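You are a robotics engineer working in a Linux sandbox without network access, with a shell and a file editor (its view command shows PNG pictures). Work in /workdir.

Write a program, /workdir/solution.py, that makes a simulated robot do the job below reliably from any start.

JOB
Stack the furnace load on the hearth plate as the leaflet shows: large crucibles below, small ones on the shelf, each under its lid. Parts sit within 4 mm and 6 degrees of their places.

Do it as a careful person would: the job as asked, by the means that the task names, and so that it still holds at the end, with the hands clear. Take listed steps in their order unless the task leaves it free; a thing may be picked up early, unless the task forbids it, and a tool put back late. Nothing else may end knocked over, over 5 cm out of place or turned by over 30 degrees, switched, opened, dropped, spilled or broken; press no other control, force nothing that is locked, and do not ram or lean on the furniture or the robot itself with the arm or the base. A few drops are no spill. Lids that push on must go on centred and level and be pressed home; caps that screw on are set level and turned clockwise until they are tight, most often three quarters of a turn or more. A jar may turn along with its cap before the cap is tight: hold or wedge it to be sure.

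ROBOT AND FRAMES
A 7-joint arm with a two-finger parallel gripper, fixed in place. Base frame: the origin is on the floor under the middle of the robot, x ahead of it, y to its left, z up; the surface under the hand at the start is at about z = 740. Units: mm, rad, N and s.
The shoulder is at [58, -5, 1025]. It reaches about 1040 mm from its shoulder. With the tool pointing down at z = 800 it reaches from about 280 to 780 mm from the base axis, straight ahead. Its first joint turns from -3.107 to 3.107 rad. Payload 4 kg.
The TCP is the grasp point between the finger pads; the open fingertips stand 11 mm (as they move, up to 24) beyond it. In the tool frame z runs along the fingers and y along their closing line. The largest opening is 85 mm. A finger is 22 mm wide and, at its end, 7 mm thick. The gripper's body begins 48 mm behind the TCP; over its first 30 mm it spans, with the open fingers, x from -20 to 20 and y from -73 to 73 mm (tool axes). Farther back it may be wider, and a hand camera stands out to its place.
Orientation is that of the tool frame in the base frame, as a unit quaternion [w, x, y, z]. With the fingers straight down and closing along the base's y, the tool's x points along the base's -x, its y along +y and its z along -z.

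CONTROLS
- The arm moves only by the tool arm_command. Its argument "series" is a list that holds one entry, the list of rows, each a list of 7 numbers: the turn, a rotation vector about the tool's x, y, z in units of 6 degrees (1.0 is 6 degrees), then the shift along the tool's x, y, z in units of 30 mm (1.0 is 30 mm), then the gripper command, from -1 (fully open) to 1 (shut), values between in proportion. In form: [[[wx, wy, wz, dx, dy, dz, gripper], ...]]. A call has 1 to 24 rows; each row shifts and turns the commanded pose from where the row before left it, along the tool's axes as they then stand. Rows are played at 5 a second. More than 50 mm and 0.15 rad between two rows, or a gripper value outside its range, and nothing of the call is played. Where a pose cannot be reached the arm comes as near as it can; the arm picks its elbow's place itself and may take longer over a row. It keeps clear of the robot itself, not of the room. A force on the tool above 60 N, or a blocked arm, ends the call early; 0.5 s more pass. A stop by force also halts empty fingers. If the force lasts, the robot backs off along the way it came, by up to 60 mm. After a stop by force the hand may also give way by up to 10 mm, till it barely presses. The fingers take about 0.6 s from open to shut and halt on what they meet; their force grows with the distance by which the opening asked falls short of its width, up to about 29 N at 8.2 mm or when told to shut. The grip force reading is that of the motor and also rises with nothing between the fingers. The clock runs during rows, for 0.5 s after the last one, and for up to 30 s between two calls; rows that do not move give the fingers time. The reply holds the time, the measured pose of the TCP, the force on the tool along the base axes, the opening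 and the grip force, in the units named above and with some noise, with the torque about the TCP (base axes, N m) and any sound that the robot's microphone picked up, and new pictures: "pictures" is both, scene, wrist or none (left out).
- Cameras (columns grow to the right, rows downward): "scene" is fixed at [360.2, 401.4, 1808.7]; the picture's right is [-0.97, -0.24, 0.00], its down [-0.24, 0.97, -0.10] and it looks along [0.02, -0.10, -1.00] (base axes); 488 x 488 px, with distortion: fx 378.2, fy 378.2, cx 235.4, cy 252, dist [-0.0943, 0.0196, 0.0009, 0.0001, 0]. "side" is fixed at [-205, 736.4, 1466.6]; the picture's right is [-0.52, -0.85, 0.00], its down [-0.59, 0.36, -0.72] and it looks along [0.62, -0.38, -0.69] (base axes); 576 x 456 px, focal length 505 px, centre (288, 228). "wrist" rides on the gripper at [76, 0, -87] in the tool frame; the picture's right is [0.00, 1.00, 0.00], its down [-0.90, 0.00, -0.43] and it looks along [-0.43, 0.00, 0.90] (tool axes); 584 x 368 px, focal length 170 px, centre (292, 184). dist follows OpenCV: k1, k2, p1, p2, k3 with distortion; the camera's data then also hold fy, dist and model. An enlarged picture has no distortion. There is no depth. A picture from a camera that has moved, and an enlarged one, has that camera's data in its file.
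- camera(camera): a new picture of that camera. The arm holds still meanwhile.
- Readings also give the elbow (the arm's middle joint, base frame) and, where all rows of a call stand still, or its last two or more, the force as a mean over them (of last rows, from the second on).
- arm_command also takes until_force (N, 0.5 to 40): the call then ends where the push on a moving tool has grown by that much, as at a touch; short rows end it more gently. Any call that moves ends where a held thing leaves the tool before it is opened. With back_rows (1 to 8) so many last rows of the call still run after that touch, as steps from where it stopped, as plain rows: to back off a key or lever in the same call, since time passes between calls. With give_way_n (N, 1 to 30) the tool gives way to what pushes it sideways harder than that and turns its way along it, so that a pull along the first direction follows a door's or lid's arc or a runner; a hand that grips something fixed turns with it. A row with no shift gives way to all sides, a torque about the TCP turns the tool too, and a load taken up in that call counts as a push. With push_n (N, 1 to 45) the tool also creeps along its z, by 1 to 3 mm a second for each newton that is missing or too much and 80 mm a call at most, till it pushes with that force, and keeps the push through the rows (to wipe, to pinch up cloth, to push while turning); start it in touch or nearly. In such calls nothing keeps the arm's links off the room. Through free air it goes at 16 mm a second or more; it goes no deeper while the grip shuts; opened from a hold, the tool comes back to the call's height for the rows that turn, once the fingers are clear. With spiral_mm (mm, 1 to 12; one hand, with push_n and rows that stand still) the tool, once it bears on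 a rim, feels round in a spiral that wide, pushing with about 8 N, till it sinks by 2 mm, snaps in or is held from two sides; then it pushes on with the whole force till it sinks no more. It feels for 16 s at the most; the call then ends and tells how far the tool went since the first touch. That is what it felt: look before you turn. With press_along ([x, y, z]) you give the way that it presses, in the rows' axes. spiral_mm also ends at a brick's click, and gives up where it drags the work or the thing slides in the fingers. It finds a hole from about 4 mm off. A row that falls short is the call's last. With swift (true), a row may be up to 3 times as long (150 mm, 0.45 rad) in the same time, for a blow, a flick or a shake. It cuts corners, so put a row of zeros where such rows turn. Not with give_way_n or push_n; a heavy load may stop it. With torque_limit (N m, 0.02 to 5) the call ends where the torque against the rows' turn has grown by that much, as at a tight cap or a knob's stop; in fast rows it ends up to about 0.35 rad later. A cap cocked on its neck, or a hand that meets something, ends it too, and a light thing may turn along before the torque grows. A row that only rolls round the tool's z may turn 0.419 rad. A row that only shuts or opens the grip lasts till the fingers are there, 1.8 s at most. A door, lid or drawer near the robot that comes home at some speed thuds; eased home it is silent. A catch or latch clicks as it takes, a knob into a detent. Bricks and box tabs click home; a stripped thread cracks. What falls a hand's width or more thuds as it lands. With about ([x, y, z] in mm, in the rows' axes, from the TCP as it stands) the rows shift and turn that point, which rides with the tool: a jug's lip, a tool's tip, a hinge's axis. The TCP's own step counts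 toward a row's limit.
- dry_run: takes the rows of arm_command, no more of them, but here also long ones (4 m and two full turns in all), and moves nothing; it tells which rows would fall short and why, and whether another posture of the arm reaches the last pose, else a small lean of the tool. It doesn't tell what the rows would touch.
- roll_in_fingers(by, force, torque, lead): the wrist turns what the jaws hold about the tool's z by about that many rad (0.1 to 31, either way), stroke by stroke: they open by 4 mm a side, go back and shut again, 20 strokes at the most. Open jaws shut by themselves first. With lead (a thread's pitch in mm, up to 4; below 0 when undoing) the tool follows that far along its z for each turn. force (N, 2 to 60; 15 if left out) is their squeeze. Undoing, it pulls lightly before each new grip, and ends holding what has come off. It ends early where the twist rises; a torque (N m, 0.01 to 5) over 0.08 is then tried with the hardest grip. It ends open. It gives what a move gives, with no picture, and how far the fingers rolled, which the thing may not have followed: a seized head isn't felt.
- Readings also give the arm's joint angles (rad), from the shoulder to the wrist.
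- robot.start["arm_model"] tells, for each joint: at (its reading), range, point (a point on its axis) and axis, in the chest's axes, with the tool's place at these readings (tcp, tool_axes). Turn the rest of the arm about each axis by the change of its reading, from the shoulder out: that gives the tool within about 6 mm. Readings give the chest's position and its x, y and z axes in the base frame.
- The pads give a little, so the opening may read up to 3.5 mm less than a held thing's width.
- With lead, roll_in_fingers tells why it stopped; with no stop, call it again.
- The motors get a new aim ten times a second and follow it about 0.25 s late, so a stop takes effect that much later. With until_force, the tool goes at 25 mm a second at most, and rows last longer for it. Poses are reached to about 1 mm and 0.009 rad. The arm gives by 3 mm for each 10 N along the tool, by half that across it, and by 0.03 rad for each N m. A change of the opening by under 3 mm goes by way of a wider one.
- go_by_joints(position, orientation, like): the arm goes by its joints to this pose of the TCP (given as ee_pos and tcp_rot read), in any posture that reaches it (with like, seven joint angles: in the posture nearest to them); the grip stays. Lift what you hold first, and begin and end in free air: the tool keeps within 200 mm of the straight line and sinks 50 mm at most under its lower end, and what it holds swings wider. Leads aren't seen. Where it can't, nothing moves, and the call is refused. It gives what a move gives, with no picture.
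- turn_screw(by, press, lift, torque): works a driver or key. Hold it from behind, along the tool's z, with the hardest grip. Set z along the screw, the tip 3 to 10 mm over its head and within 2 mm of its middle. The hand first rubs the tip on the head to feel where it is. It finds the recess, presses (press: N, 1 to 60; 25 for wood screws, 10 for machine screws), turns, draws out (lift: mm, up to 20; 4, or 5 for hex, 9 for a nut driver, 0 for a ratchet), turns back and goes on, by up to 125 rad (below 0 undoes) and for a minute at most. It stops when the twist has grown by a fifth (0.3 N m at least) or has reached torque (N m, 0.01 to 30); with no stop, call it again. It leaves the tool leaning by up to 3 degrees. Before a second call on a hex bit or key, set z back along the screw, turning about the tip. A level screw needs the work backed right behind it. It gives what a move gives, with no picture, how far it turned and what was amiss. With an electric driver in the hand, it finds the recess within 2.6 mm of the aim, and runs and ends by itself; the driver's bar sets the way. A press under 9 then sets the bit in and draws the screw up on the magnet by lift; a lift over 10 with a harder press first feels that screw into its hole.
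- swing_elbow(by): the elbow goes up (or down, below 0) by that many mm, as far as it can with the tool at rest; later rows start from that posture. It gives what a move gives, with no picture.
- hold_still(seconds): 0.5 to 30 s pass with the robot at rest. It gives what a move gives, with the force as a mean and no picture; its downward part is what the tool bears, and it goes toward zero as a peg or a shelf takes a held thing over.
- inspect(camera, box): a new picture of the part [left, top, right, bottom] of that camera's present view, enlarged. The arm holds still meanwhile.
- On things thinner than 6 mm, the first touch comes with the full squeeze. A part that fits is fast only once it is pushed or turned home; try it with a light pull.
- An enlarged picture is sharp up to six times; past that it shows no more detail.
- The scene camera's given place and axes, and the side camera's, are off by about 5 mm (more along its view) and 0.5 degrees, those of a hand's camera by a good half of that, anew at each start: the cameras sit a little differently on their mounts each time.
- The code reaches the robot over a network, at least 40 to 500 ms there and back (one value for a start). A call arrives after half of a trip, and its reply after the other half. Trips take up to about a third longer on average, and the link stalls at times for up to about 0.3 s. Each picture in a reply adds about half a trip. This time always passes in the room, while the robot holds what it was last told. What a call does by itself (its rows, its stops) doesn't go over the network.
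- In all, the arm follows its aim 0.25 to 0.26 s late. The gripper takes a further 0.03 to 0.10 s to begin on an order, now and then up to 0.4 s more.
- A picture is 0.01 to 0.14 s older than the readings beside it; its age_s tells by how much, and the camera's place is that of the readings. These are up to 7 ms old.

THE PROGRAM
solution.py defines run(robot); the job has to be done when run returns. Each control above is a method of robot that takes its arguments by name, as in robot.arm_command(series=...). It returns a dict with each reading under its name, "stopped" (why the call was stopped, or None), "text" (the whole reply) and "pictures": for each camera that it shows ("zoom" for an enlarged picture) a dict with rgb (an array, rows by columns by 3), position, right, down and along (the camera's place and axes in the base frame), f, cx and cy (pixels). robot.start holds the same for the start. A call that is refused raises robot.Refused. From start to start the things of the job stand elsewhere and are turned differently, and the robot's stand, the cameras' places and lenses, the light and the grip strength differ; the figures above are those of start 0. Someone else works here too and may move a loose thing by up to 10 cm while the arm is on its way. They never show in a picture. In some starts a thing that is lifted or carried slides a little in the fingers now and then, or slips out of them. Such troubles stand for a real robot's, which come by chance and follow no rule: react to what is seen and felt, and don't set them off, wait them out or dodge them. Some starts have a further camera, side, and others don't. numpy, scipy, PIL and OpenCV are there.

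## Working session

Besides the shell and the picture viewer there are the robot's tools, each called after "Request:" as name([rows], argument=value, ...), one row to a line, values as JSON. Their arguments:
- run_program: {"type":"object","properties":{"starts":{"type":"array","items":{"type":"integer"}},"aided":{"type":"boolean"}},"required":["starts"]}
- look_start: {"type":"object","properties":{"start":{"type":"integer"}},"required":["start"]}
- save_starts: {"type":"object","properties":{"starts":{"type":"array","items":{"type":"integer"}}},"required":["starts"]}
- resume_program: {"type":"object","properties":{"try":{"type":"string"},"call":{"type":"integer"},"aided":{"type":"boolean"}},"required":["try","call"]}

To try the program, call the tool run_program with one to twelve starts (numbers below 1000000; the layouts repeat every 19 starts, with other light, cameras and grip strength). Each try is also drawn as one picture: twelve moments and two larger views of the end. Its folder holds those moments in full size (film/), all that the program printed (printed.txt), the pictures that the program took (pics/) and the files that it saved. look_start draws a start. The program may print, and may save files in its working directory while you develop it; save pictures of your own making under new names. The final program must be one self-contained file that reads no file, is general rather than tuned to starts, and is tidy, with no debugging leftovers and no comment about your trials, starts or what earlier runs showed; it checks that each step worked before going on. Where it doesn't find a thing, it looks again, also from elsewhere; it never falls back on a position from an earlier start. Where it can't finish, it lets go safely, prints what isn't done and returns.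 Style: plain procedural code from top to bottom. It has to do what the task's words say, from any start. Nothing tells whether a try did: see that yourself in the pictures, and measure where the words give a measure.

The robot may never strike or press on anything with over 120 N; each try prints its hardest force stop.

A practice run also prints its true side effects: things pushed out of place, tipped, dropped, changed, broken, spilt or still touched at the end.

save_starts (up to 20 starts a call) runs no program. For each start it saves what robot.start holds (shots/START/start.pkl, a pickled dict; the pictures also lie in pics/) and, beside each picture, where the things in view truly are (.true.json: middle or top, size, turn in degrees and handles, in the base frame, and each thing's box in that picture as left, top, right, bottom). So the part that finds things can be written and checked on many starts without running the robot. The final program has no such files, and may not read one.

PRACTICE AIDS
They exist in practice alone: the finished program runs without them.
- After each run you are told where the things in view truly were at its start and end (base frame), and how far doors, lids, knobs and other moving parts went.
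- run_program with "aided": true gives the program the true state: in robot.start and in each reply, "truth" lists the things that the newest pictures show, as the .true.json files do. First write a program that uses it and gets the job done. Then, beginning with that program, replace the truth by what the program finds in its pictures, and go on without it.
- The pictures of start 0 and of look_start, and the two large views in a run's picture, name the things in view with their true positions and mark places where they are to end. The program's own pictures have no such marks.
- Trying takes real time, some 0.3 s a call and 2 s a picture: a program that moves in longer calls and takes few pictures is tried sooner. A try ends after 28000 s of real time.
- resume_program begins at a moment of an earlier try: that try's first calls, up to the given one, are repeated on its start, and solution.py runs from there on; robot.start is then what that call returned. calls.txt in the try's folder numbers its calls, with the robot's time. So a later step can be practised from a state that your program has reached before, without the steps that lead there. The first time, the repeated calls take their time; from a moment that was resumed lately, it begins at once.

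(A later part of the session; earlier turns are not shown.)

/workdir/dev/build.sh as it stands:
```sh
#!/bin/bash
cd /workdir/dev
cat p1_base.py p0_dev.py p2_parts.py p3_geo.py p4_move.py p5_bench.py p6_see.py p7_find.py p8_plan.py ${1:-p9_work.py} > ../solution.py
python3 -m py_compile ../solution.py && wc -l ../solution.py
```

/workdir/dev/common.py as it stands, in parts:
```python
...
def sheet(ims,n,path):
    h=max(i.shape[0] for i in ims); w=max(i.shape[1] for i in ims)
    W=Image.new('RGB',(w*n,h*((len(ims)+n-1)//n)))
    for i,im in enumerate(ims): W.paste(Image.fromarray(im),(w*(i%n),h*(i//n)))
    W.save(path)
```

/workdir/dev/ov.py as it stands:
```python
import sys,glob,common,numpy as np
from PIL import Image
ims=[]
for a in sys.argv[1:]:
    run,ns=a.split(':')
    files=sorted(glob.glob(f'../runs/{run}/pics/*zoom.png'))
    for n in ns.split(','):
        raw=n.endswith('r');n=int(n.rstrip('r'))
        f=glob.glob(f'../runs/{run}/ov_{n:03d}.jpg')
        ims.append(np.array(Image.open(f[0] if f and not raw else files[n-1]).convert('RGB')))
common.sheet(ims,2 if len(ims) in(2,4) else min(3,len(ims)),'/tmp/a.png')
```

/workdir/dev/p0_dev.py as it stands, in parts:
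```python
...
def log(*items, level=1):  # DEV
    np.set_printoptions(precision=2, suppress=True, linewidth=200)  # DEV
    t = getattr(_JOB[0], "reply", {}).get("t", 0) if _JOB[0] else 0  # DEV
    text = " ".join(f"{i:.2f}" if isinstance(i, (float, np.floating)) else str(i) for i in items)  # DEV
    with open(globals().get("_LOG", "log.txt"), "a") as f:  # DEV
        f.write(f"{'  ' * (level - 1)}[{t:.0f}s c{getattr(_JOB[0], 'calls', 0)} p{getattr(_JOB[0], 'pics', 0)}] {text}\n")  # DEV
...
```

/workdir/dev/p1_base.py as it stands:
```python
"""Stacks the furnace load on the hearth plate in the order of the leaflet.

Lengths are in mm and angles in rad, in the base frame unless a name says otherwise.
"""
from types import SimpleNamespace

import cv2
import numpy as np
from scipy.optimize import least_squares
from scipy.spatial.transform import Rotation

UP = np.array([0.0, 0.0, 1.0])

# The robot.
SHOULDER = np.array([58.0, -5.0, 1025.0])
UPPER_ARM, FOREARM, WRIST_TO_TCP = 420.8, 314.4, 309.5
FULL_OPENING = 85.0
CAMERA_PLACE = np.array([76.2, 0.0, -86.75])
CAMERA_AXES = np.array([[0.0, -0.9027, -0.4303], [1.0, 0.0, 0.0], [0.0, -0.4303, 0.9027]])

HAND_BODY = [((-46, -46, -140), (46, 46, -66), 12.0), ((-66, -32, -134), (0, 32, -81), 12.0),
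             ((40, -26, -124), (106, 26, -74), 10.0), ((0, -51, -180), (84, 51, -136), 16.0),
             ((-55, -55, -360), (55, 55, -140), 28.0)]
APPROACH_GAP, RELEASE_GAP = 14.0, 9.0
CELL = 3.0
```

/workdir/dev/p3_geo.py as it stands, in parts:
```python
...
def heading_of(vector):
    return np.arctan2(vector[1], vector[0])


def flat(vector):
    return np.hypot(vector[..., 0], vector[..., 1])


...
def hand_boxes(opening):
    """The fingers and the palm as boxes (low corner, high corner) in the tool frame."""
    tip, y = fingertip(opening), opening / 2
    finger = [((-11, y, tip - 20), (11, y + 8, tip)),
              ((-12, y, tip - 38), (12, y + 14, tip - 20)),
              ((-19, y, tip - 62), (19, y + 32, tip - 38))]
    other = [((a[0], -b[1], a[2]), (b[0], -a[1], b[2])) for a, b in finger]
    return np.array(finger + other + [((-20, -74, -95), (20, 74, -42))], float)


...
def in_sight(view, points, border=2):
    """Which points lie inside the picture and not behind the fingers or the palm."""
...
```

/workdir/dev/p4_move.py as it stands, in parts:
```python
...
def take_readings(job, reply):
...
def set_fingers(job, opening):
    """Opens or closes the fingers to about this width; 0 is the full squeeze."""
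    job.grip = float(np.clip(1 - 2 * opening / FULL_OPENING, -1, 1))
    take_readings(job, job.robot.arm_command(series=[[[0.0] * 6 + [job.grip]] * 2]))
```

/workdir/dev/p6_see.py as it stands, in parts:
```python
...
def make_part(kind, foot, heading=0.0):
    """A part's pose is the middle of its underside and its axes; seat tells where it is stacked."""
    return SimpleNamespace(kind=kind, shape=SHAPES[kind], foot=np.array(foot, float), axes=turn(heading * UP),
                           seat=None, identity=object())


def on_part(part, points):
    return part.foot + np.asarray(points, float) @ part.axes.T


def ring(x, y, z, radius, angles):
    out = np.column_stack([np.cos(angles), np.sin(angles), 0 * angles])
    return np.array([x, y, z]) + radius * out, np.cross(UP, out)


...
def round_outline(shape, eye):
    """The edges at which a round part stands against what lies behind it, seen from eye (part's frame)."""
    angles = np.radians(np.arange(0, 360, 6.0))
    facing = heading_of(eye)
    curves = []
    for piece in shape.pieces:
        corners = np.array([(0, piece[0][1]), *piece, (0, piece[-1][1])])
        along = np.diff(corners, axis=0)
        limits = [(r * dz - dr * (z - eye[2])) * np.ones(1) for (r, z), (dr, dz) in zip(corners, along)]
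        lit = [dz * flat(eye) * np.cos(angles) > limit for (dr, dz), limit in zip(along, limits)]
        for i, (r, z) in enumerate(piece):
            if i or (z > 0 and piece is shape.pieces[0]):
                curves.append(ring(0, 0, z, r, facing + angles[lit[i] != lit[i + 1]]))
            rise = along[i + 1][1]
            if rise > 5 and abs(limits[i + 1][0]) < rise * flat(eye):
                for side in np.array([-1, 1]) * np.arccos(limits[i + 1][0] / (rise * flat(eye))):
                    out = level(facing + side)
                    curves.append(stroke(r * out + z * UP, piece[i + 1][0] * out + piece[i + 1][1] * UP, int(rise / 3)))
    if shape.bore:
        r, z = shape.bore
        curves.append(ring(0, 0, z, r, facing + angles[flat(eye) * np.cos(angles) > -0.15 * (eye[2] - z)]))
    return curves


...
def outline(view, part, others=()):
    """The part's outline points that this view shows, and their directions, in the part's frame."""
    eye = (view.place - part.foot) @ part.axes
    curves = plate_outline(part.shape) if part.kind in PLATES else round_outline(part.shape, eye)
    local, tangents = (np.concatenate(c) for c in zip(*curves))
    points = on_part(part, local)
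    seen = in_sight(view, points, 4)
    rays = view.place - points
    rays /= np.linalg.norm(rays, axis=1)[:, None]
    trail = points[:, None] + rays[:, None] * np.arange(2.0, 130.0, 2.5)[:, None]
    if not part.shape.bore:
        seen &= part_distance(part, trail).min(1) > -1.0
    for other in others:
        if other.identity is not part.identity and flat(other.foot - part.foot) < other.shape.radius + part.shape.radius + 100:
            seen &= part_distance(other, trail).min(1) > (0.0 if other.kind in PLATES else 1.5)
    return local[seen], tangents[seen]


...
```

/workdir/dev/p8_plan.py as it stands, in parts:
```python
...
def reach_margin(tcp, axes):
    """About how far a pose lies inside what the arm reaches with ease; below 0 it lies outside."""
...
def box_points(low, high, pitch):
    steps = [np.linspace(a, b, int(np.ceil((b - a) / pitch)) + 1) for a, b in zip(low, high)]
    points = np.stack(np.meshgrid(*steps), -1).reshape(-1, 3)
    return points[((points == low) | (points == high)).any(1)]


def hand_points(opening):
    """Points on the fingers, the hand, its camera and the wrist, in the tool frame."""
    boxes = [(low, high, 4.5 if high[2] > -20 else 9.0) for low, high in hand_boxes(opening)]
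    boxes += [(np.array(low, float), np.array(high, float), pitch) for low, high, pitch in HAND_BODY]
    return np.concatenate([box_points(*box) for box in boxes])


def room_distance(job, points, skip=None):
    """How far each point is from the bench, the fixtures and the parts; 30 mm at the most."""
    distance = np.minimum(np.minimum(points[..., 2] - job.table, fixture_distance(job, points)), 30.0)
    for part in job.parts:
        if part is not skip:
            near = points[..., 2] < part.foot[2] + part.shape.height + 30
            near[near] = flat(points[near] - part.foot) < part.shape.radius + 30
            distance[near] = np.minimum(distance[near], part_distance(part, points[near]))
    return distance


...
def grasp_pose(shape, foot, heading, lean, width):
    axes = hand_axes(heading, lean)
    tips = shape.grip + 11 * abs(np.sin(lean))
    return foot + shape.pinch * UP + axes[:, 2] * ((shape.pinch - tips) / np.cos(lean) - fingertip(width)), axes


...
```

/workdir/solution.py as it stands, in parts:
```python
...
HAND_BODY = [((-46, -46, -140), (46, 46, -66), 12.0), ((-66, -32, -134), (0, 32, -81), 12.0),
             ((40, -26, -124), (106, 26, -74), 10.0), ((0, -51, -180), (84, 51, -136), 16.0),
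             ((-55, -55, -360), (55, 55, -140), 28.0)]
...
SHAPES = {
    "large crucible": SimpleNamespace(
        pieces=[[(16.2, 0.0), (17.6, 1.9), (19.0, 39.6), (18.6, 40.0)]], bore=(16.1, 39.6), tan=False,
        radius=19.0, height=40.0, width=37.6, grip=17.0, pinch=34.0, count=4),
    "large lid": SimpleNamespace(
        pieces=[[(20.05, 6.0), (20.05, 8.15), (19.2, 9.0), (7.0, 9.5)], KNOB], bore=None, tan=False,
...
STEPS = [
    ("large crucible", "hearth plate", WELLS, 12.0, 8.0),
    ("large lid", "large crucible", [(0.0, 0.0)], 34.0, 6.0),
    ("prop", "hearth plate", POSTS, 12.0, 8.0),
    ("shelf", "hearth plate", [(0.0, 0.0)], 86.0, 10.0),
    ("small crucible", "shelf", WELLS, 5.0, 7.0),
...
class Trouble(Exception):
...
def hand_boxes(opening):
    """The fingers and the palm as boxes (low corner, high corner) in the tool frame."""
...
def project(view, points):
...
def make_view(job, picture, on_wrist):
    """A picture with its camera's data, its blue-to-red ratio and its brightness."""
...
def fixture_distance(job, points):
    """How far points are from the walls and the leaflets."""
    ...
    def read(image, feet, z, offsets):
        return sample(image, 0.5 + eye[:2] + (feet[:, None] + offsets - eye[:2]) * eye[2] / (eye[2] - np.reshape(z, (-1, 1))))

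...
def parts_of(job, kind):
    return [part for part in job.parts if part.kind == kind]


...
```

View /tmp/a.png

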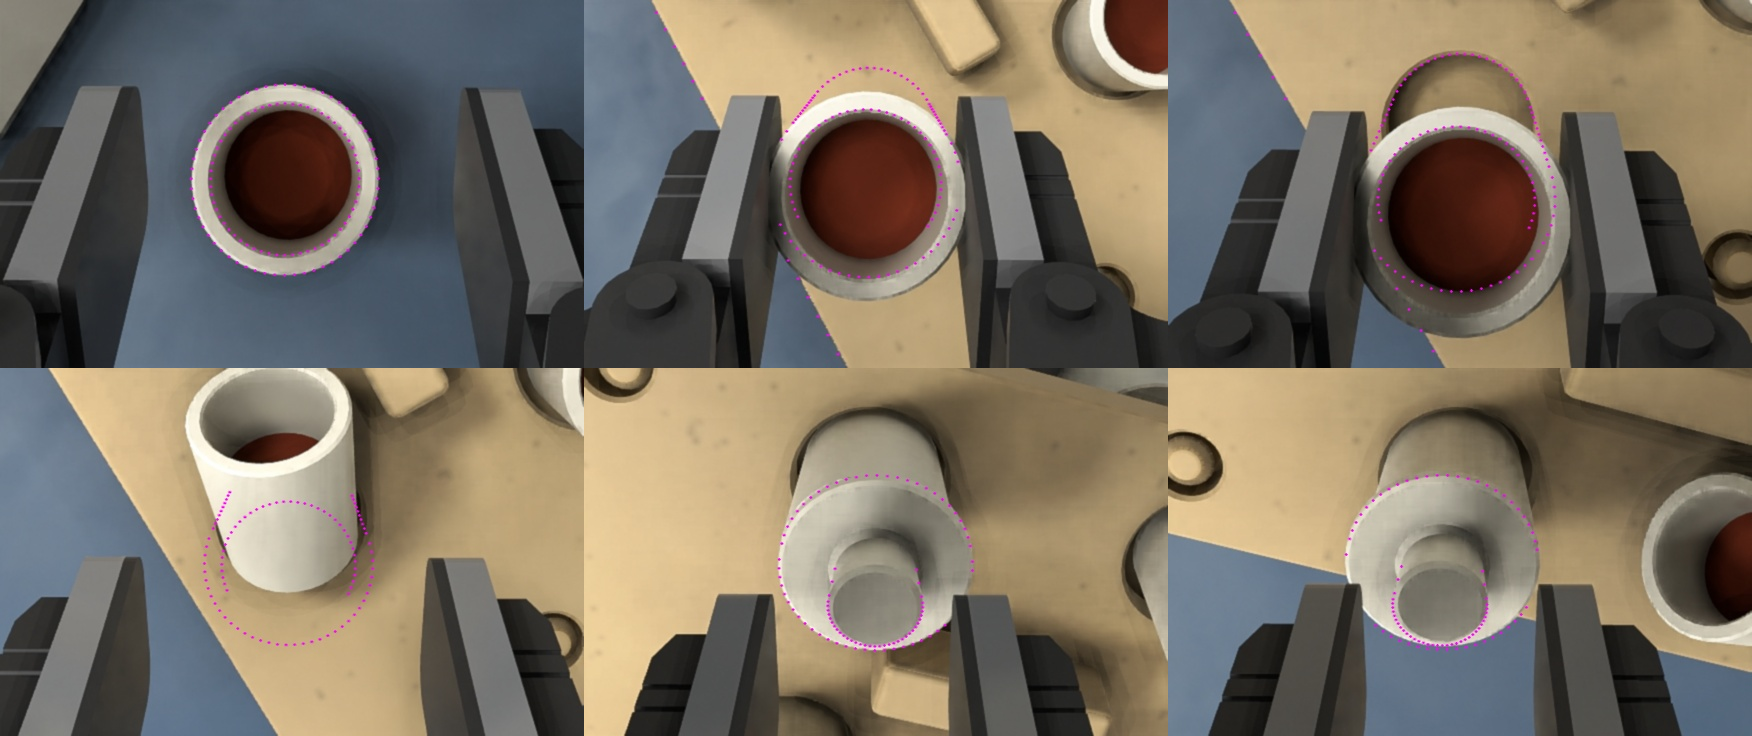

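```bash
cd /workdir/dev; for r in ../runs/007_* ../runs/006_start5; do python3 - $r <<'EOF'
import re,sys,numpy as np
kind=None
for line in open(sys.argv[1]+'/log.txt'):
    m=re.search(r'PLAN (.*?) \[.*lean (\S+)',line)
    if m: kind=m[1]+' '+m[2]
    m=re.search(r'p(\d+)\] load \[(.*?)\](.*)',line)
    if m and (np.linalg.norm(np.array(m[2].split(),float))>2.4 or min(map(float,re.findall(r'[\d.]+',m[3])[-1:]))<.75): print(sys.argv[1][8:],kind,m[0][:110])
    if 'REPLY' in line or 'gone' in line: print(sys.argv[1][8:],line[:200].strip())
EOF
done
cat > p9_hand.py <<'EOF'
def run(robot):
    job = SimpleNamespace(robot=robot, grip=-1.0, mount=np.zeros(6), table=740.0, parts=[], hearth=None, load=None)
    take_readings(job, robot.start)
    set_fingers(job,30)
    import pickle
    out=[]
    for k,x in enumerate(([0,0,1],[-1,0,0],[0,0,-1])):
        z=np.array([0,1.,0]);x=np.array(x,float);A=np.column_stack([x,np.cross(z,x),z])
        q=Rotation.from_matrix(A).as_quat()
        take_readings(job,robot.go_by_joints(position=[370.,470.,1330.],orientation=[float(v) for v in q[[3,0,1,2]]]))
        p=robot.inspect(camera="scene",box=[110,130,370,390])["pictures"]["zoom"]
        out.append((job.tcp,job.axes,job.opening,p))
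    pickle.dump(out,open("hand.pkl","wb"))
EOF
./build.sh p9_hand.py
```

```text
007_start0 large crucible 0.12 p20] load [ 0.06 -0.11 -0.13] tilt [-0.01 -0.14 -0.  ] y -0.11 [0.8  0.71]
007_start0 large crucible 0.12 p21] load [-0.01  0.01  0.05] tilt [-0.01 -0.04 -0.  ] y -0.10 [0.8  0.72]
007_start0 large lid 0.00 p36] load [ 0.14 -0.06 -2.49] tilt [-0.02  0.55  0.  ] y -0.12 [0.82 0.89]
007_start0 small lid 0.00 p100] load [-0.11 -0.1   0.01] tilt [-0.01 -0.72  0.  ] y -0.10 [0.83 0.42]
007_start1 small crucible 0.36 p78] load [-0.   -0.03  0.  ] tilt [ 0.02 -0.    0.  ] y -0.45 [0.84 0.63]
007_start1 small crucible 0.24 p82] load [-0.39 -0.44  0.26] tilt [-0.08 -0.15  0.  ] y -0.44 [0.81 0.63]
007_start1 small crucible 0.24 p83] load [ 0.07 -0.02 -0.11] tilt [0.01 0.02 0.  ] y -0.46 [0.81 0.59]
007_start2 large crucible 0.00 p30] load [ 0.41 -0.09 -0.32] tilt [ 0.15 -0.05 -0.  ] y -0.09 [0.85 0.74]
007_start3 [384s c283 p70] gone shelf [298.22 378.08 740.22]
007_start3 small crucible 0.60 p94] load [ 1.64 -0.42 12.09] tilt [-0.05 12.62 -0.  ] y -0.42 [0.62 0.69]
007_start3 small crucible 0.60 p95] load [ 1.04 -0.75  8.63] tilt [0.06 8.55 0.  ] y -1.17 [0.54 0.66]
007_start4 large crucible 0.12 p15] load [ 0.11 -0.2  -0.07] tilt [-0.08 -0.26 -0.  ] y -0.20 [0.81 0.67]
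007_start4 large crucible 0.12 p16] load [-0.01  0.01  0.04] tilt [-0.02 -0.03 -0.  ] y -0.19 [0.83 0.68]
007_start4 small crucible 0.00 p85] load [-0.24 -0.31  0.17] tilt [-0.17 -0.19 -0.  ] y -0.31 [0.84 0.72]
007_start4 small crucible 0.00 p86] load [-0.07  0.    0.02] tilt [ 0.01 -0.12 -0.  ] y -0.31 [0.83 0.72]
007_start6 large crucible 0.00 p26] load [-0.   -0.06  0.03] tilt [ 0.09 -0.02  0.  ] y -0.15 [0.81 0.6 ]
007_start6 large crucible 0.00 p31] load [ 0.01  0.01 -0.03] tilt [-0.   -0.06 -0.  ] y -0.01 [0.79 0.68]
007_start6 prop 0.36 p60] load [-4.83  1.27 12.06] tilt [-1.09 -0.54  0.02] y 1.27 [0.5  0.96]
006_start5 [79s c51 p18] REPLY stopped in row 11: the force on the tool changed by as much as was asked; the commanded pose now lies on the row's line, as far along as the tool got | ["joints allow a turn about
006_start5 [90s c63 p22] gone large crucible [267.51 634.49 739.47]
006_start5 [113s c85 p26] REPLY stopped in row 8: the force on the tool changed by as much as was asked; the commanded pose now lies on the row's line, as far along as the tool got | ["joints allow a turn about
006_start5 large crucible 0.00 p32] load [-1.18 -0.    3.23] tilt [-0.72  0.13 -0.  ] y 0.12 0.76
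006_start5 [151s c120 p32] REPLY stopped in row 12: the force on the tool changed by as much as was asked; the commanded pose now lies on the row's line, as far along as the tool got | ["joints allow a turn abou
006_start5 large crucible 0.00 p37] load [-1.25  0.05  3.22] tilt [-0.48 -0.18 -0.  ] y 0.32 0.75
006_start5 [179s c147 p37] REPLY stopped in row 11: the force on the tool changed by as much as was asked; the commanded pose now lies on the row's line, as far along as the tool got | ["joints allow a turn abou
006_start5 [206s c174 p42] REPLY stopped in row 13: the force on the tool changed by as much as was asked; the commanded pose now lies on the row's line, as far along as the tool got | ["joints allow a turn abou
006_start5 [260s c228 p52] REPLY stopped in row 14: the force on the tool changed by as much as was asked; the commanded pose now lies on the row's line, as far along as the tool got | ["joints allow a turn abou
006_start5 [288s c255 p57] REPLY stopped in row 13: the force on the tool changed by as much as was asked; the commanded pose now lies on the row's line, as far along as the tool got | ["joints allow a turn abou
006_start5 [316s c282 p62] REPLY stopped in row 16: the force on the tool changed by as much as was asked; the commanded pose now lies on the row's line, as far along as the tool got | ["joints allow a turn abou
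006_start5 [344s c305 p67] REPLY stopped in row 18: the force on the tool changed by as much as was asked; the commanded pose now lies on the row's line, as far along as the tool got | ["joints allow a turn abou
006_start5 [374s c331 p72] REPLY stopped in row 17: the force on the tool changed by as much as was asked; the commanded pose now lies on the row's line, as far along as the tool got | ["joints allow a turn abou
006_start5 [491s c438 p92] REPLY stopped in row 15: the force on the tool changed by as much as was asked; the commanded pose now lies on the row's line, as far along as the tool got | ["joints allow a turn abou
006_start5 [550s c489 p102] REPLY stopped in row 13: the force on the tool changed by as much as was asked; the commanded pose now lies on the row's line, as far along as the tool got | ["joints allow a turn abo
006_start5 small lid 0.00 p107] load [-1.83  0.26  1.91] tilt [ 2.74 -0.23 -0.  ] y 0.26 0.92
006_start5 [588s c525 p108] REPLY stopped in row 12: the force on the tool changed by as much as was asked; the commanded pose now lies on the row's line, as far along as the tool got | ["joints allow a turn abo
006_start5 [615s c552 p113] REPLY stopped in row 12: the force on the tool changed by as much as was asked; the commanded pose now lies on the row's line, as far along as the tool got | ["joints allow a turn abo
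006_start5 small lid 0.00 p117] load [-1.82  0.06  1.9 ] tilt [ 2.97  0.1  -0.  ] y 0.06 0.96
006_start5 [641s c578 p118] REPLY stopped in row 13: the force on the tool changed by as much as was asked; the commanded pose now lies on the row's line, as far along as the tool got | ["joints allow a turn abo
982 ../solution.py
```

Request:
run_program(starts=[0])

```text
start 0: the program ran to its end; ended at 28 s after 7 calls; force stops 0; side effects: none; picture: runs/008_start0/film.png
truly, at the start (base frame, mm): hearth plate middle [444.0, 427.0, 750.0], turned -45.0 degrees; furnace shelf middle [326.0, 334.0, 754.0], turned -48.0 degrees; shelf prop middle [449.0, 590.0, 782.0], turned -147.0 degrees; shelf prop middle [623.0, 439.0, 782.0], turned 120.0 degrees; shelf prop middle [370.0, 693.0, 782.0], turned -1.0 degrees; large crucible middle [160.0, 422.0, 760.0], turned -66.0 degrees; large crucible lid middle [215.0, 454.0, 750.0], turned 40.0 degrees; large crucible middle [194.0, 569.0, 760.0], turned 44.0 degrees; large crucible lid middle [87.0, 503.0, 750.0], turned 73.0 degrees; large crucible middle [301.0, 541.0, 760.0], turned 49.0 degrees; large crucible lid middle [353.0, 604.0, 750.0], turned 162.0 degrees; large crucible middle [304.0, 644.0, 760.0], turned -131.0 degrees; large crucible lid middle [253.0, 607.0, 750.0], turned 42.0 degrees; small crucible middle [545.0, 185.0, 758.0], turned 1.0 degrees; small crucible lid middle [501.0, 225.0, 750.0], turned 176.0 degrees; small crucible middle [616.0, 107.0, 758.0], turned 25.0 degrees
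truly, at the end (base frame, mm): hearth plate middle [444.0, 427.0, 750.0], turned -45.0 degrees; furnace shelf middle [326.0, 334.0, 754.0], turned -48.0 degrees; shelf prop middle [449.0, 590.0, 782.0], turned -147.0 degrees; shelf prop middle [623.0, 439.0, 782.0], turned 120.0 degrees; shelf prop middle [370.0, 693.0, 782.0], turned -1.0 degrees; large crucible middle [160.0, 422.0, 760.0], turned -66.0 degrees; large crucible lid middle [215.0, 454.0, 750.0], turned 40.0 degrees; large crucible middle [194.0, 569.0, 760.0], turned 44.0 degrees; large crucible lid middle [87.0, 503.0, 750.0], turned 73.0 degrees; large crucible middle [301.0, 541.0, 760.0], turned 49.0 degrees; large crucible lid middle [353.0, 604.0, 750.0], turned 162.0 degrees; large crucible middle [304.0, 644.0, 760.0], turned -131.0 degrees; large crucible lid middle [253.0, 607.0, 750.0], turned 42.0 degrees; small crucible middle [545.0, 185.0, 758.0], turned 1.0 degrees; small crucible lid middle [501.0, 225.0, 750.0], turned 176.0 degrees; small crucible middle [616.0, 107.0, 758.0], turned 25.0 degrees
```

```bash
cd /workdir/dev; cat > h1.py <<'EOF'
exec(open('../solution.py').read())
import pickle,common
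ims=[]
for tcp,A,op,p in pickle.load(open('../runs/008_start0/hand.pkl','rb')):
    v=make_view(None,p,False);im=cv2.resize(np.clip((v.rgb/255)**.6*255,0,255).astype(np.uint8),None,fx=1.3,fy=1.3,interpolation=cv2.INTER_CUBIC)
    for k,(lo,hi) in enumerate(list(hand_boxes(op))+[b[:2] for b in HAND_BODY]):
        C=np.array([[x,y,z] for x in(lo[0],hi[0]) for y in(lo[1],hi[1]) for z in(lo[2],hi[2])],float)
        cv2.polylines(im,[cv2.convexHull((project(v,tcp+C@A.T)*1.3).astype(np.int32))],True,[(255,0,0),(0,255,0),(0,120,255)][k%3],1)
    ims.append(im)
common.sheet(ims,3,'/tmp/a.png')
EOF
python3 h1.py; cp /tmp/a.png /tmp/b.png; python3 ov.py 007_start6:59,60,61 007_start0:35,36,37
```

```text
(no output)
```

View /tmp/b.png

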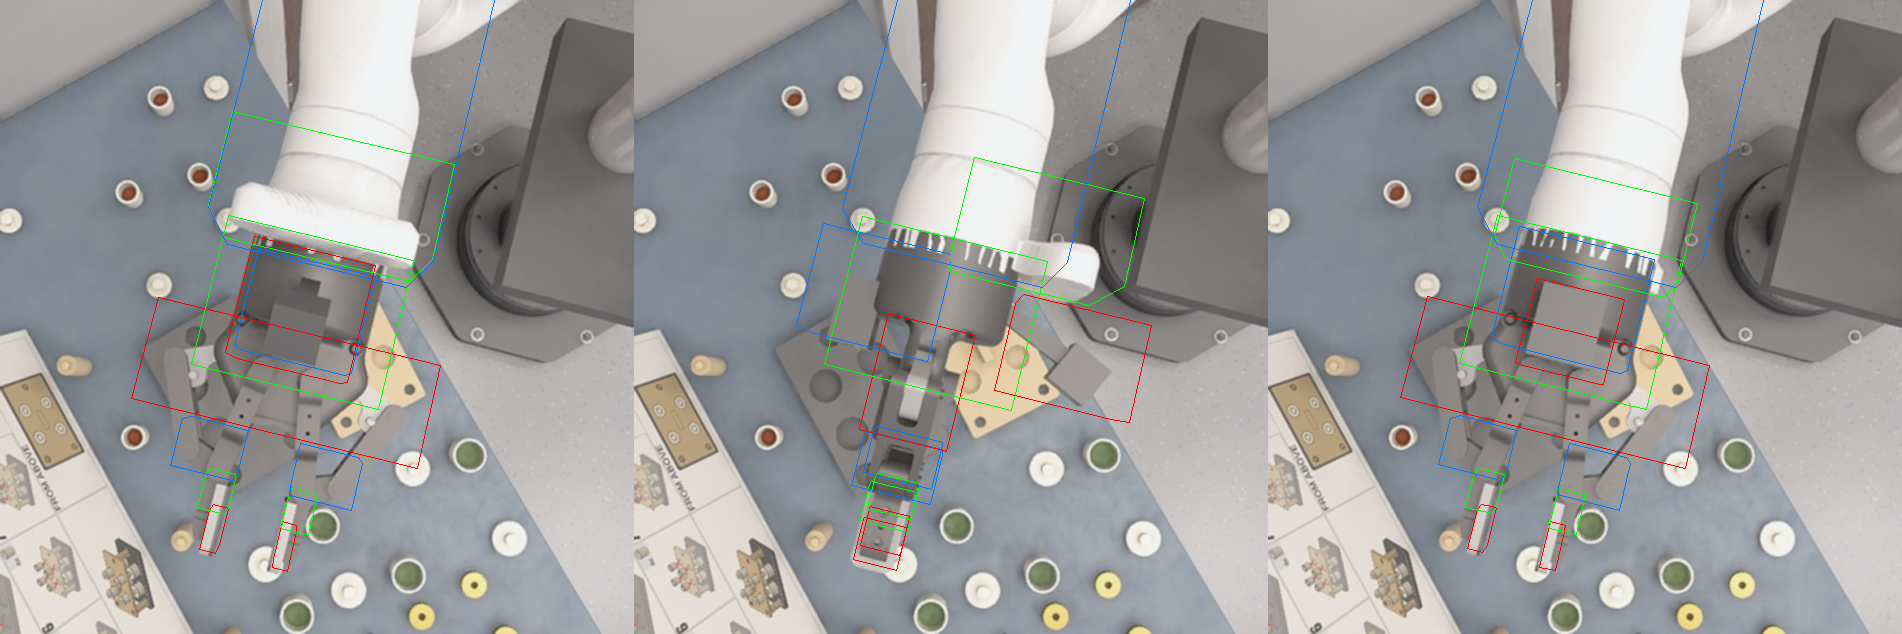

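View /tmp/a.png

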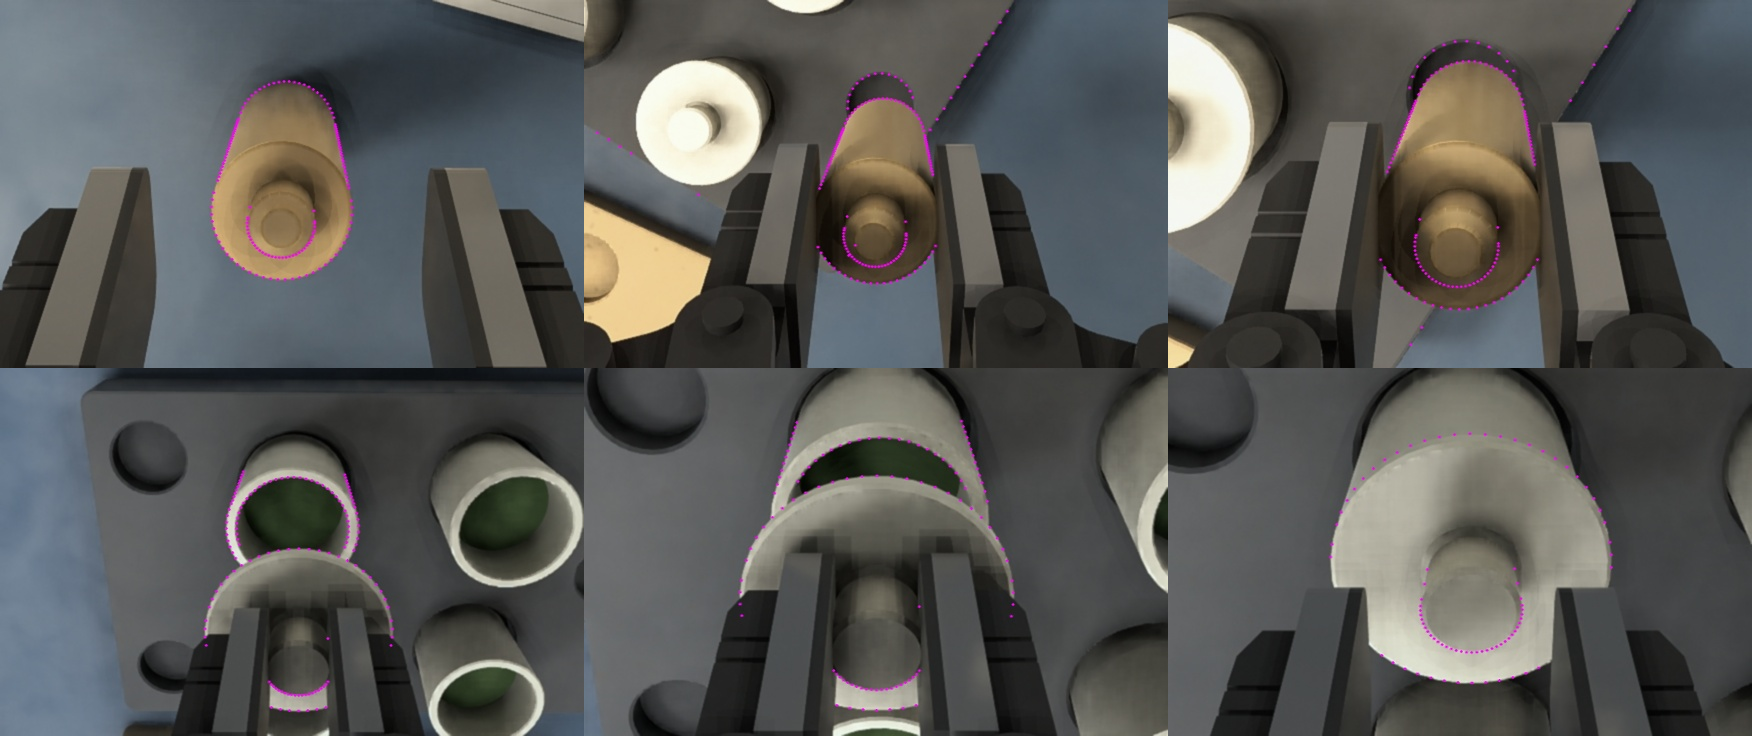

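```bash
cd /workdir/dev; python3 - <<'EOF'
s=open('p1_base.py').read()
i=s.index('HAND_BODY');j=s.index('APPROACH_GAP')
s=s[:i]+'''HAND_BOXES = [((-58, -19, -118), (-30, 19, -81)), ((30, -16, -116), (99, 16, -74)), ((0, -48, -165), (76, 48, -136))]
HAND_RINGS = [(radius, z) for radius, levels in ((39, range(-84, -140, -10)), (50, range(-140, -280, -20)),
                                                 (68, range(-280, -370, -20))) for z in levels]
'''+s[j:]
open('p1_base.py','w').write(s)
s=open('p3_geo.py').read()
s=s.replace("[((-20, -74, -95), (20, 74, -42))], float)","[((-20, -55 - y * 0.45, -90), (20, 55 + y * 0.45, -40))], float)")
open('p3_geo.py','w').write(s)
s=open('p8_plan.py').read()
i=s.index('    boxes = [(low, high, 4.5');j=s.index('def room_distance')
s=s[:i]+'''    boxes = [*hand_boxes(opening), *np.array(HAND_BOXES, float)]
    return np.concatenate([box_points(low, high, 4.5 if high[2] > -20 else 9.0) for low, high in boxes]
                          + [ring(0, 0, z, radius, np.arange(28) * np.pi / 14)[0] for radius, z in HAND_RINGS])


'''+s[j:]
open('p8_plan.py','w').write(s)
s=open('p6_see.py').read()
s=s.replace("facing + angles[flat(eye) * np.cos(angles) > -0.15 * (eye[2] - z)]","facing + angles[flat(eye) * np.cos(angles) > 0.6 * r]")
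s=s.replace("""    points = on_part(part, local)
    seen = in_sight(view, points, 4)
""","""    if part.seat and part.kind.endswith("lid"):  # its lower edge merges with the crucible under it
        local[:, 2] = np.maximum(local[:, 2], part.shape.pieces[0][1][1])
    points = on_part(part, local)
    seen = in_sight(view, points, 4)
""")
open('p6_see.py','w').write(s)
EOF
./build.sh; cat > f1.py <<'EOF'
import sys,pickle,time
_LOG='/tmp/log.txt'
exec(open('../solution.py').read())
import common
ims=[]
for run in sys.argv[1:]:
    job=SimpleNamespace(**pickle.load(open(f'../runs/{run}/job.pkl','rb')))
    loose=[p for p in job.parts if p is not job.hearth]
    job.parts=[job.hearth]
    for kind,sk,places,rise,depth in STEPS:
        for sup in parts_of(job,sk):
            for x,y in places:
                p=make_part(kind,on_part(sup,(x,y,rise)),heading_of(job.hearth.axes[:,0]));job.parts.append(p)
    job.parts=[p for p in job.parts if not p.kind.startswith('large')]
    us=np.arange(-760,-10,20.);vs=np.arange(20,560,20.)
    im=np.zeros((len(vs),len(us),3),np.uint8);sh=SHAPES['small lid'];cloud=hand_points(sh.width+14)
    t=time.time()
    for i,v in enumerate(vs):
        for j,u in enumerate(us):
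            foot=(job.wall+u)*job.right+(job.front+v)*job.ahead+job.table*UP
            if room_distance(job,(foot+19*UP)[None])[0]<18.9 or (v>390 and fixture_distance(job,foot)<20): im[i,j]=60;continue
            best=-99
            for lean in (0,.24,-.15,.48,-.3,.6):
                for h in np.radians(np.arange(0,360,15.)):
                    tcp,A=grasp_pose(sh,foot,h,lean,sh.width)
                    if min(reach_margin(tcp,A),reach_margin(tcp+100*UP,A))<0: continue
                    best=max(best,room_distance(job,tcp+cloud@A.T).min())
                    if best>8: break
                if best>8: break
            im[i,j]=(0,160,0) if best>8 else (200,200,0) if best>4 else (255,120,0) if best>1 else (255,0,0) if best>-99 else (120,0,120)
    im=cv2.resize(im[::-1],None,fx=14,fy=14,interpolation=cv2.INTER_NEAREST)
    for p in loose:
        if p.kind.startswith('small') or p.kind=='prop': cv2.circle(im,(int(((p.foot@job.right-job.wall+770)/20)*14),int(im.shape[0]-(p.foot@job.ahead-job.front-10)/20*14)),9,(255,255,255) if p.kind!='prop' else (0,0,0),2)
    ims.append(im)
common.sheet(ims,3,'/tmp/a.png')
EOF
time python3 f1.py 007_start6 007_start3 006_start9
```

```text
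1191 ../solution.py
real	0m27.514s
user	0m27.324s
sys	0m0.103s
```

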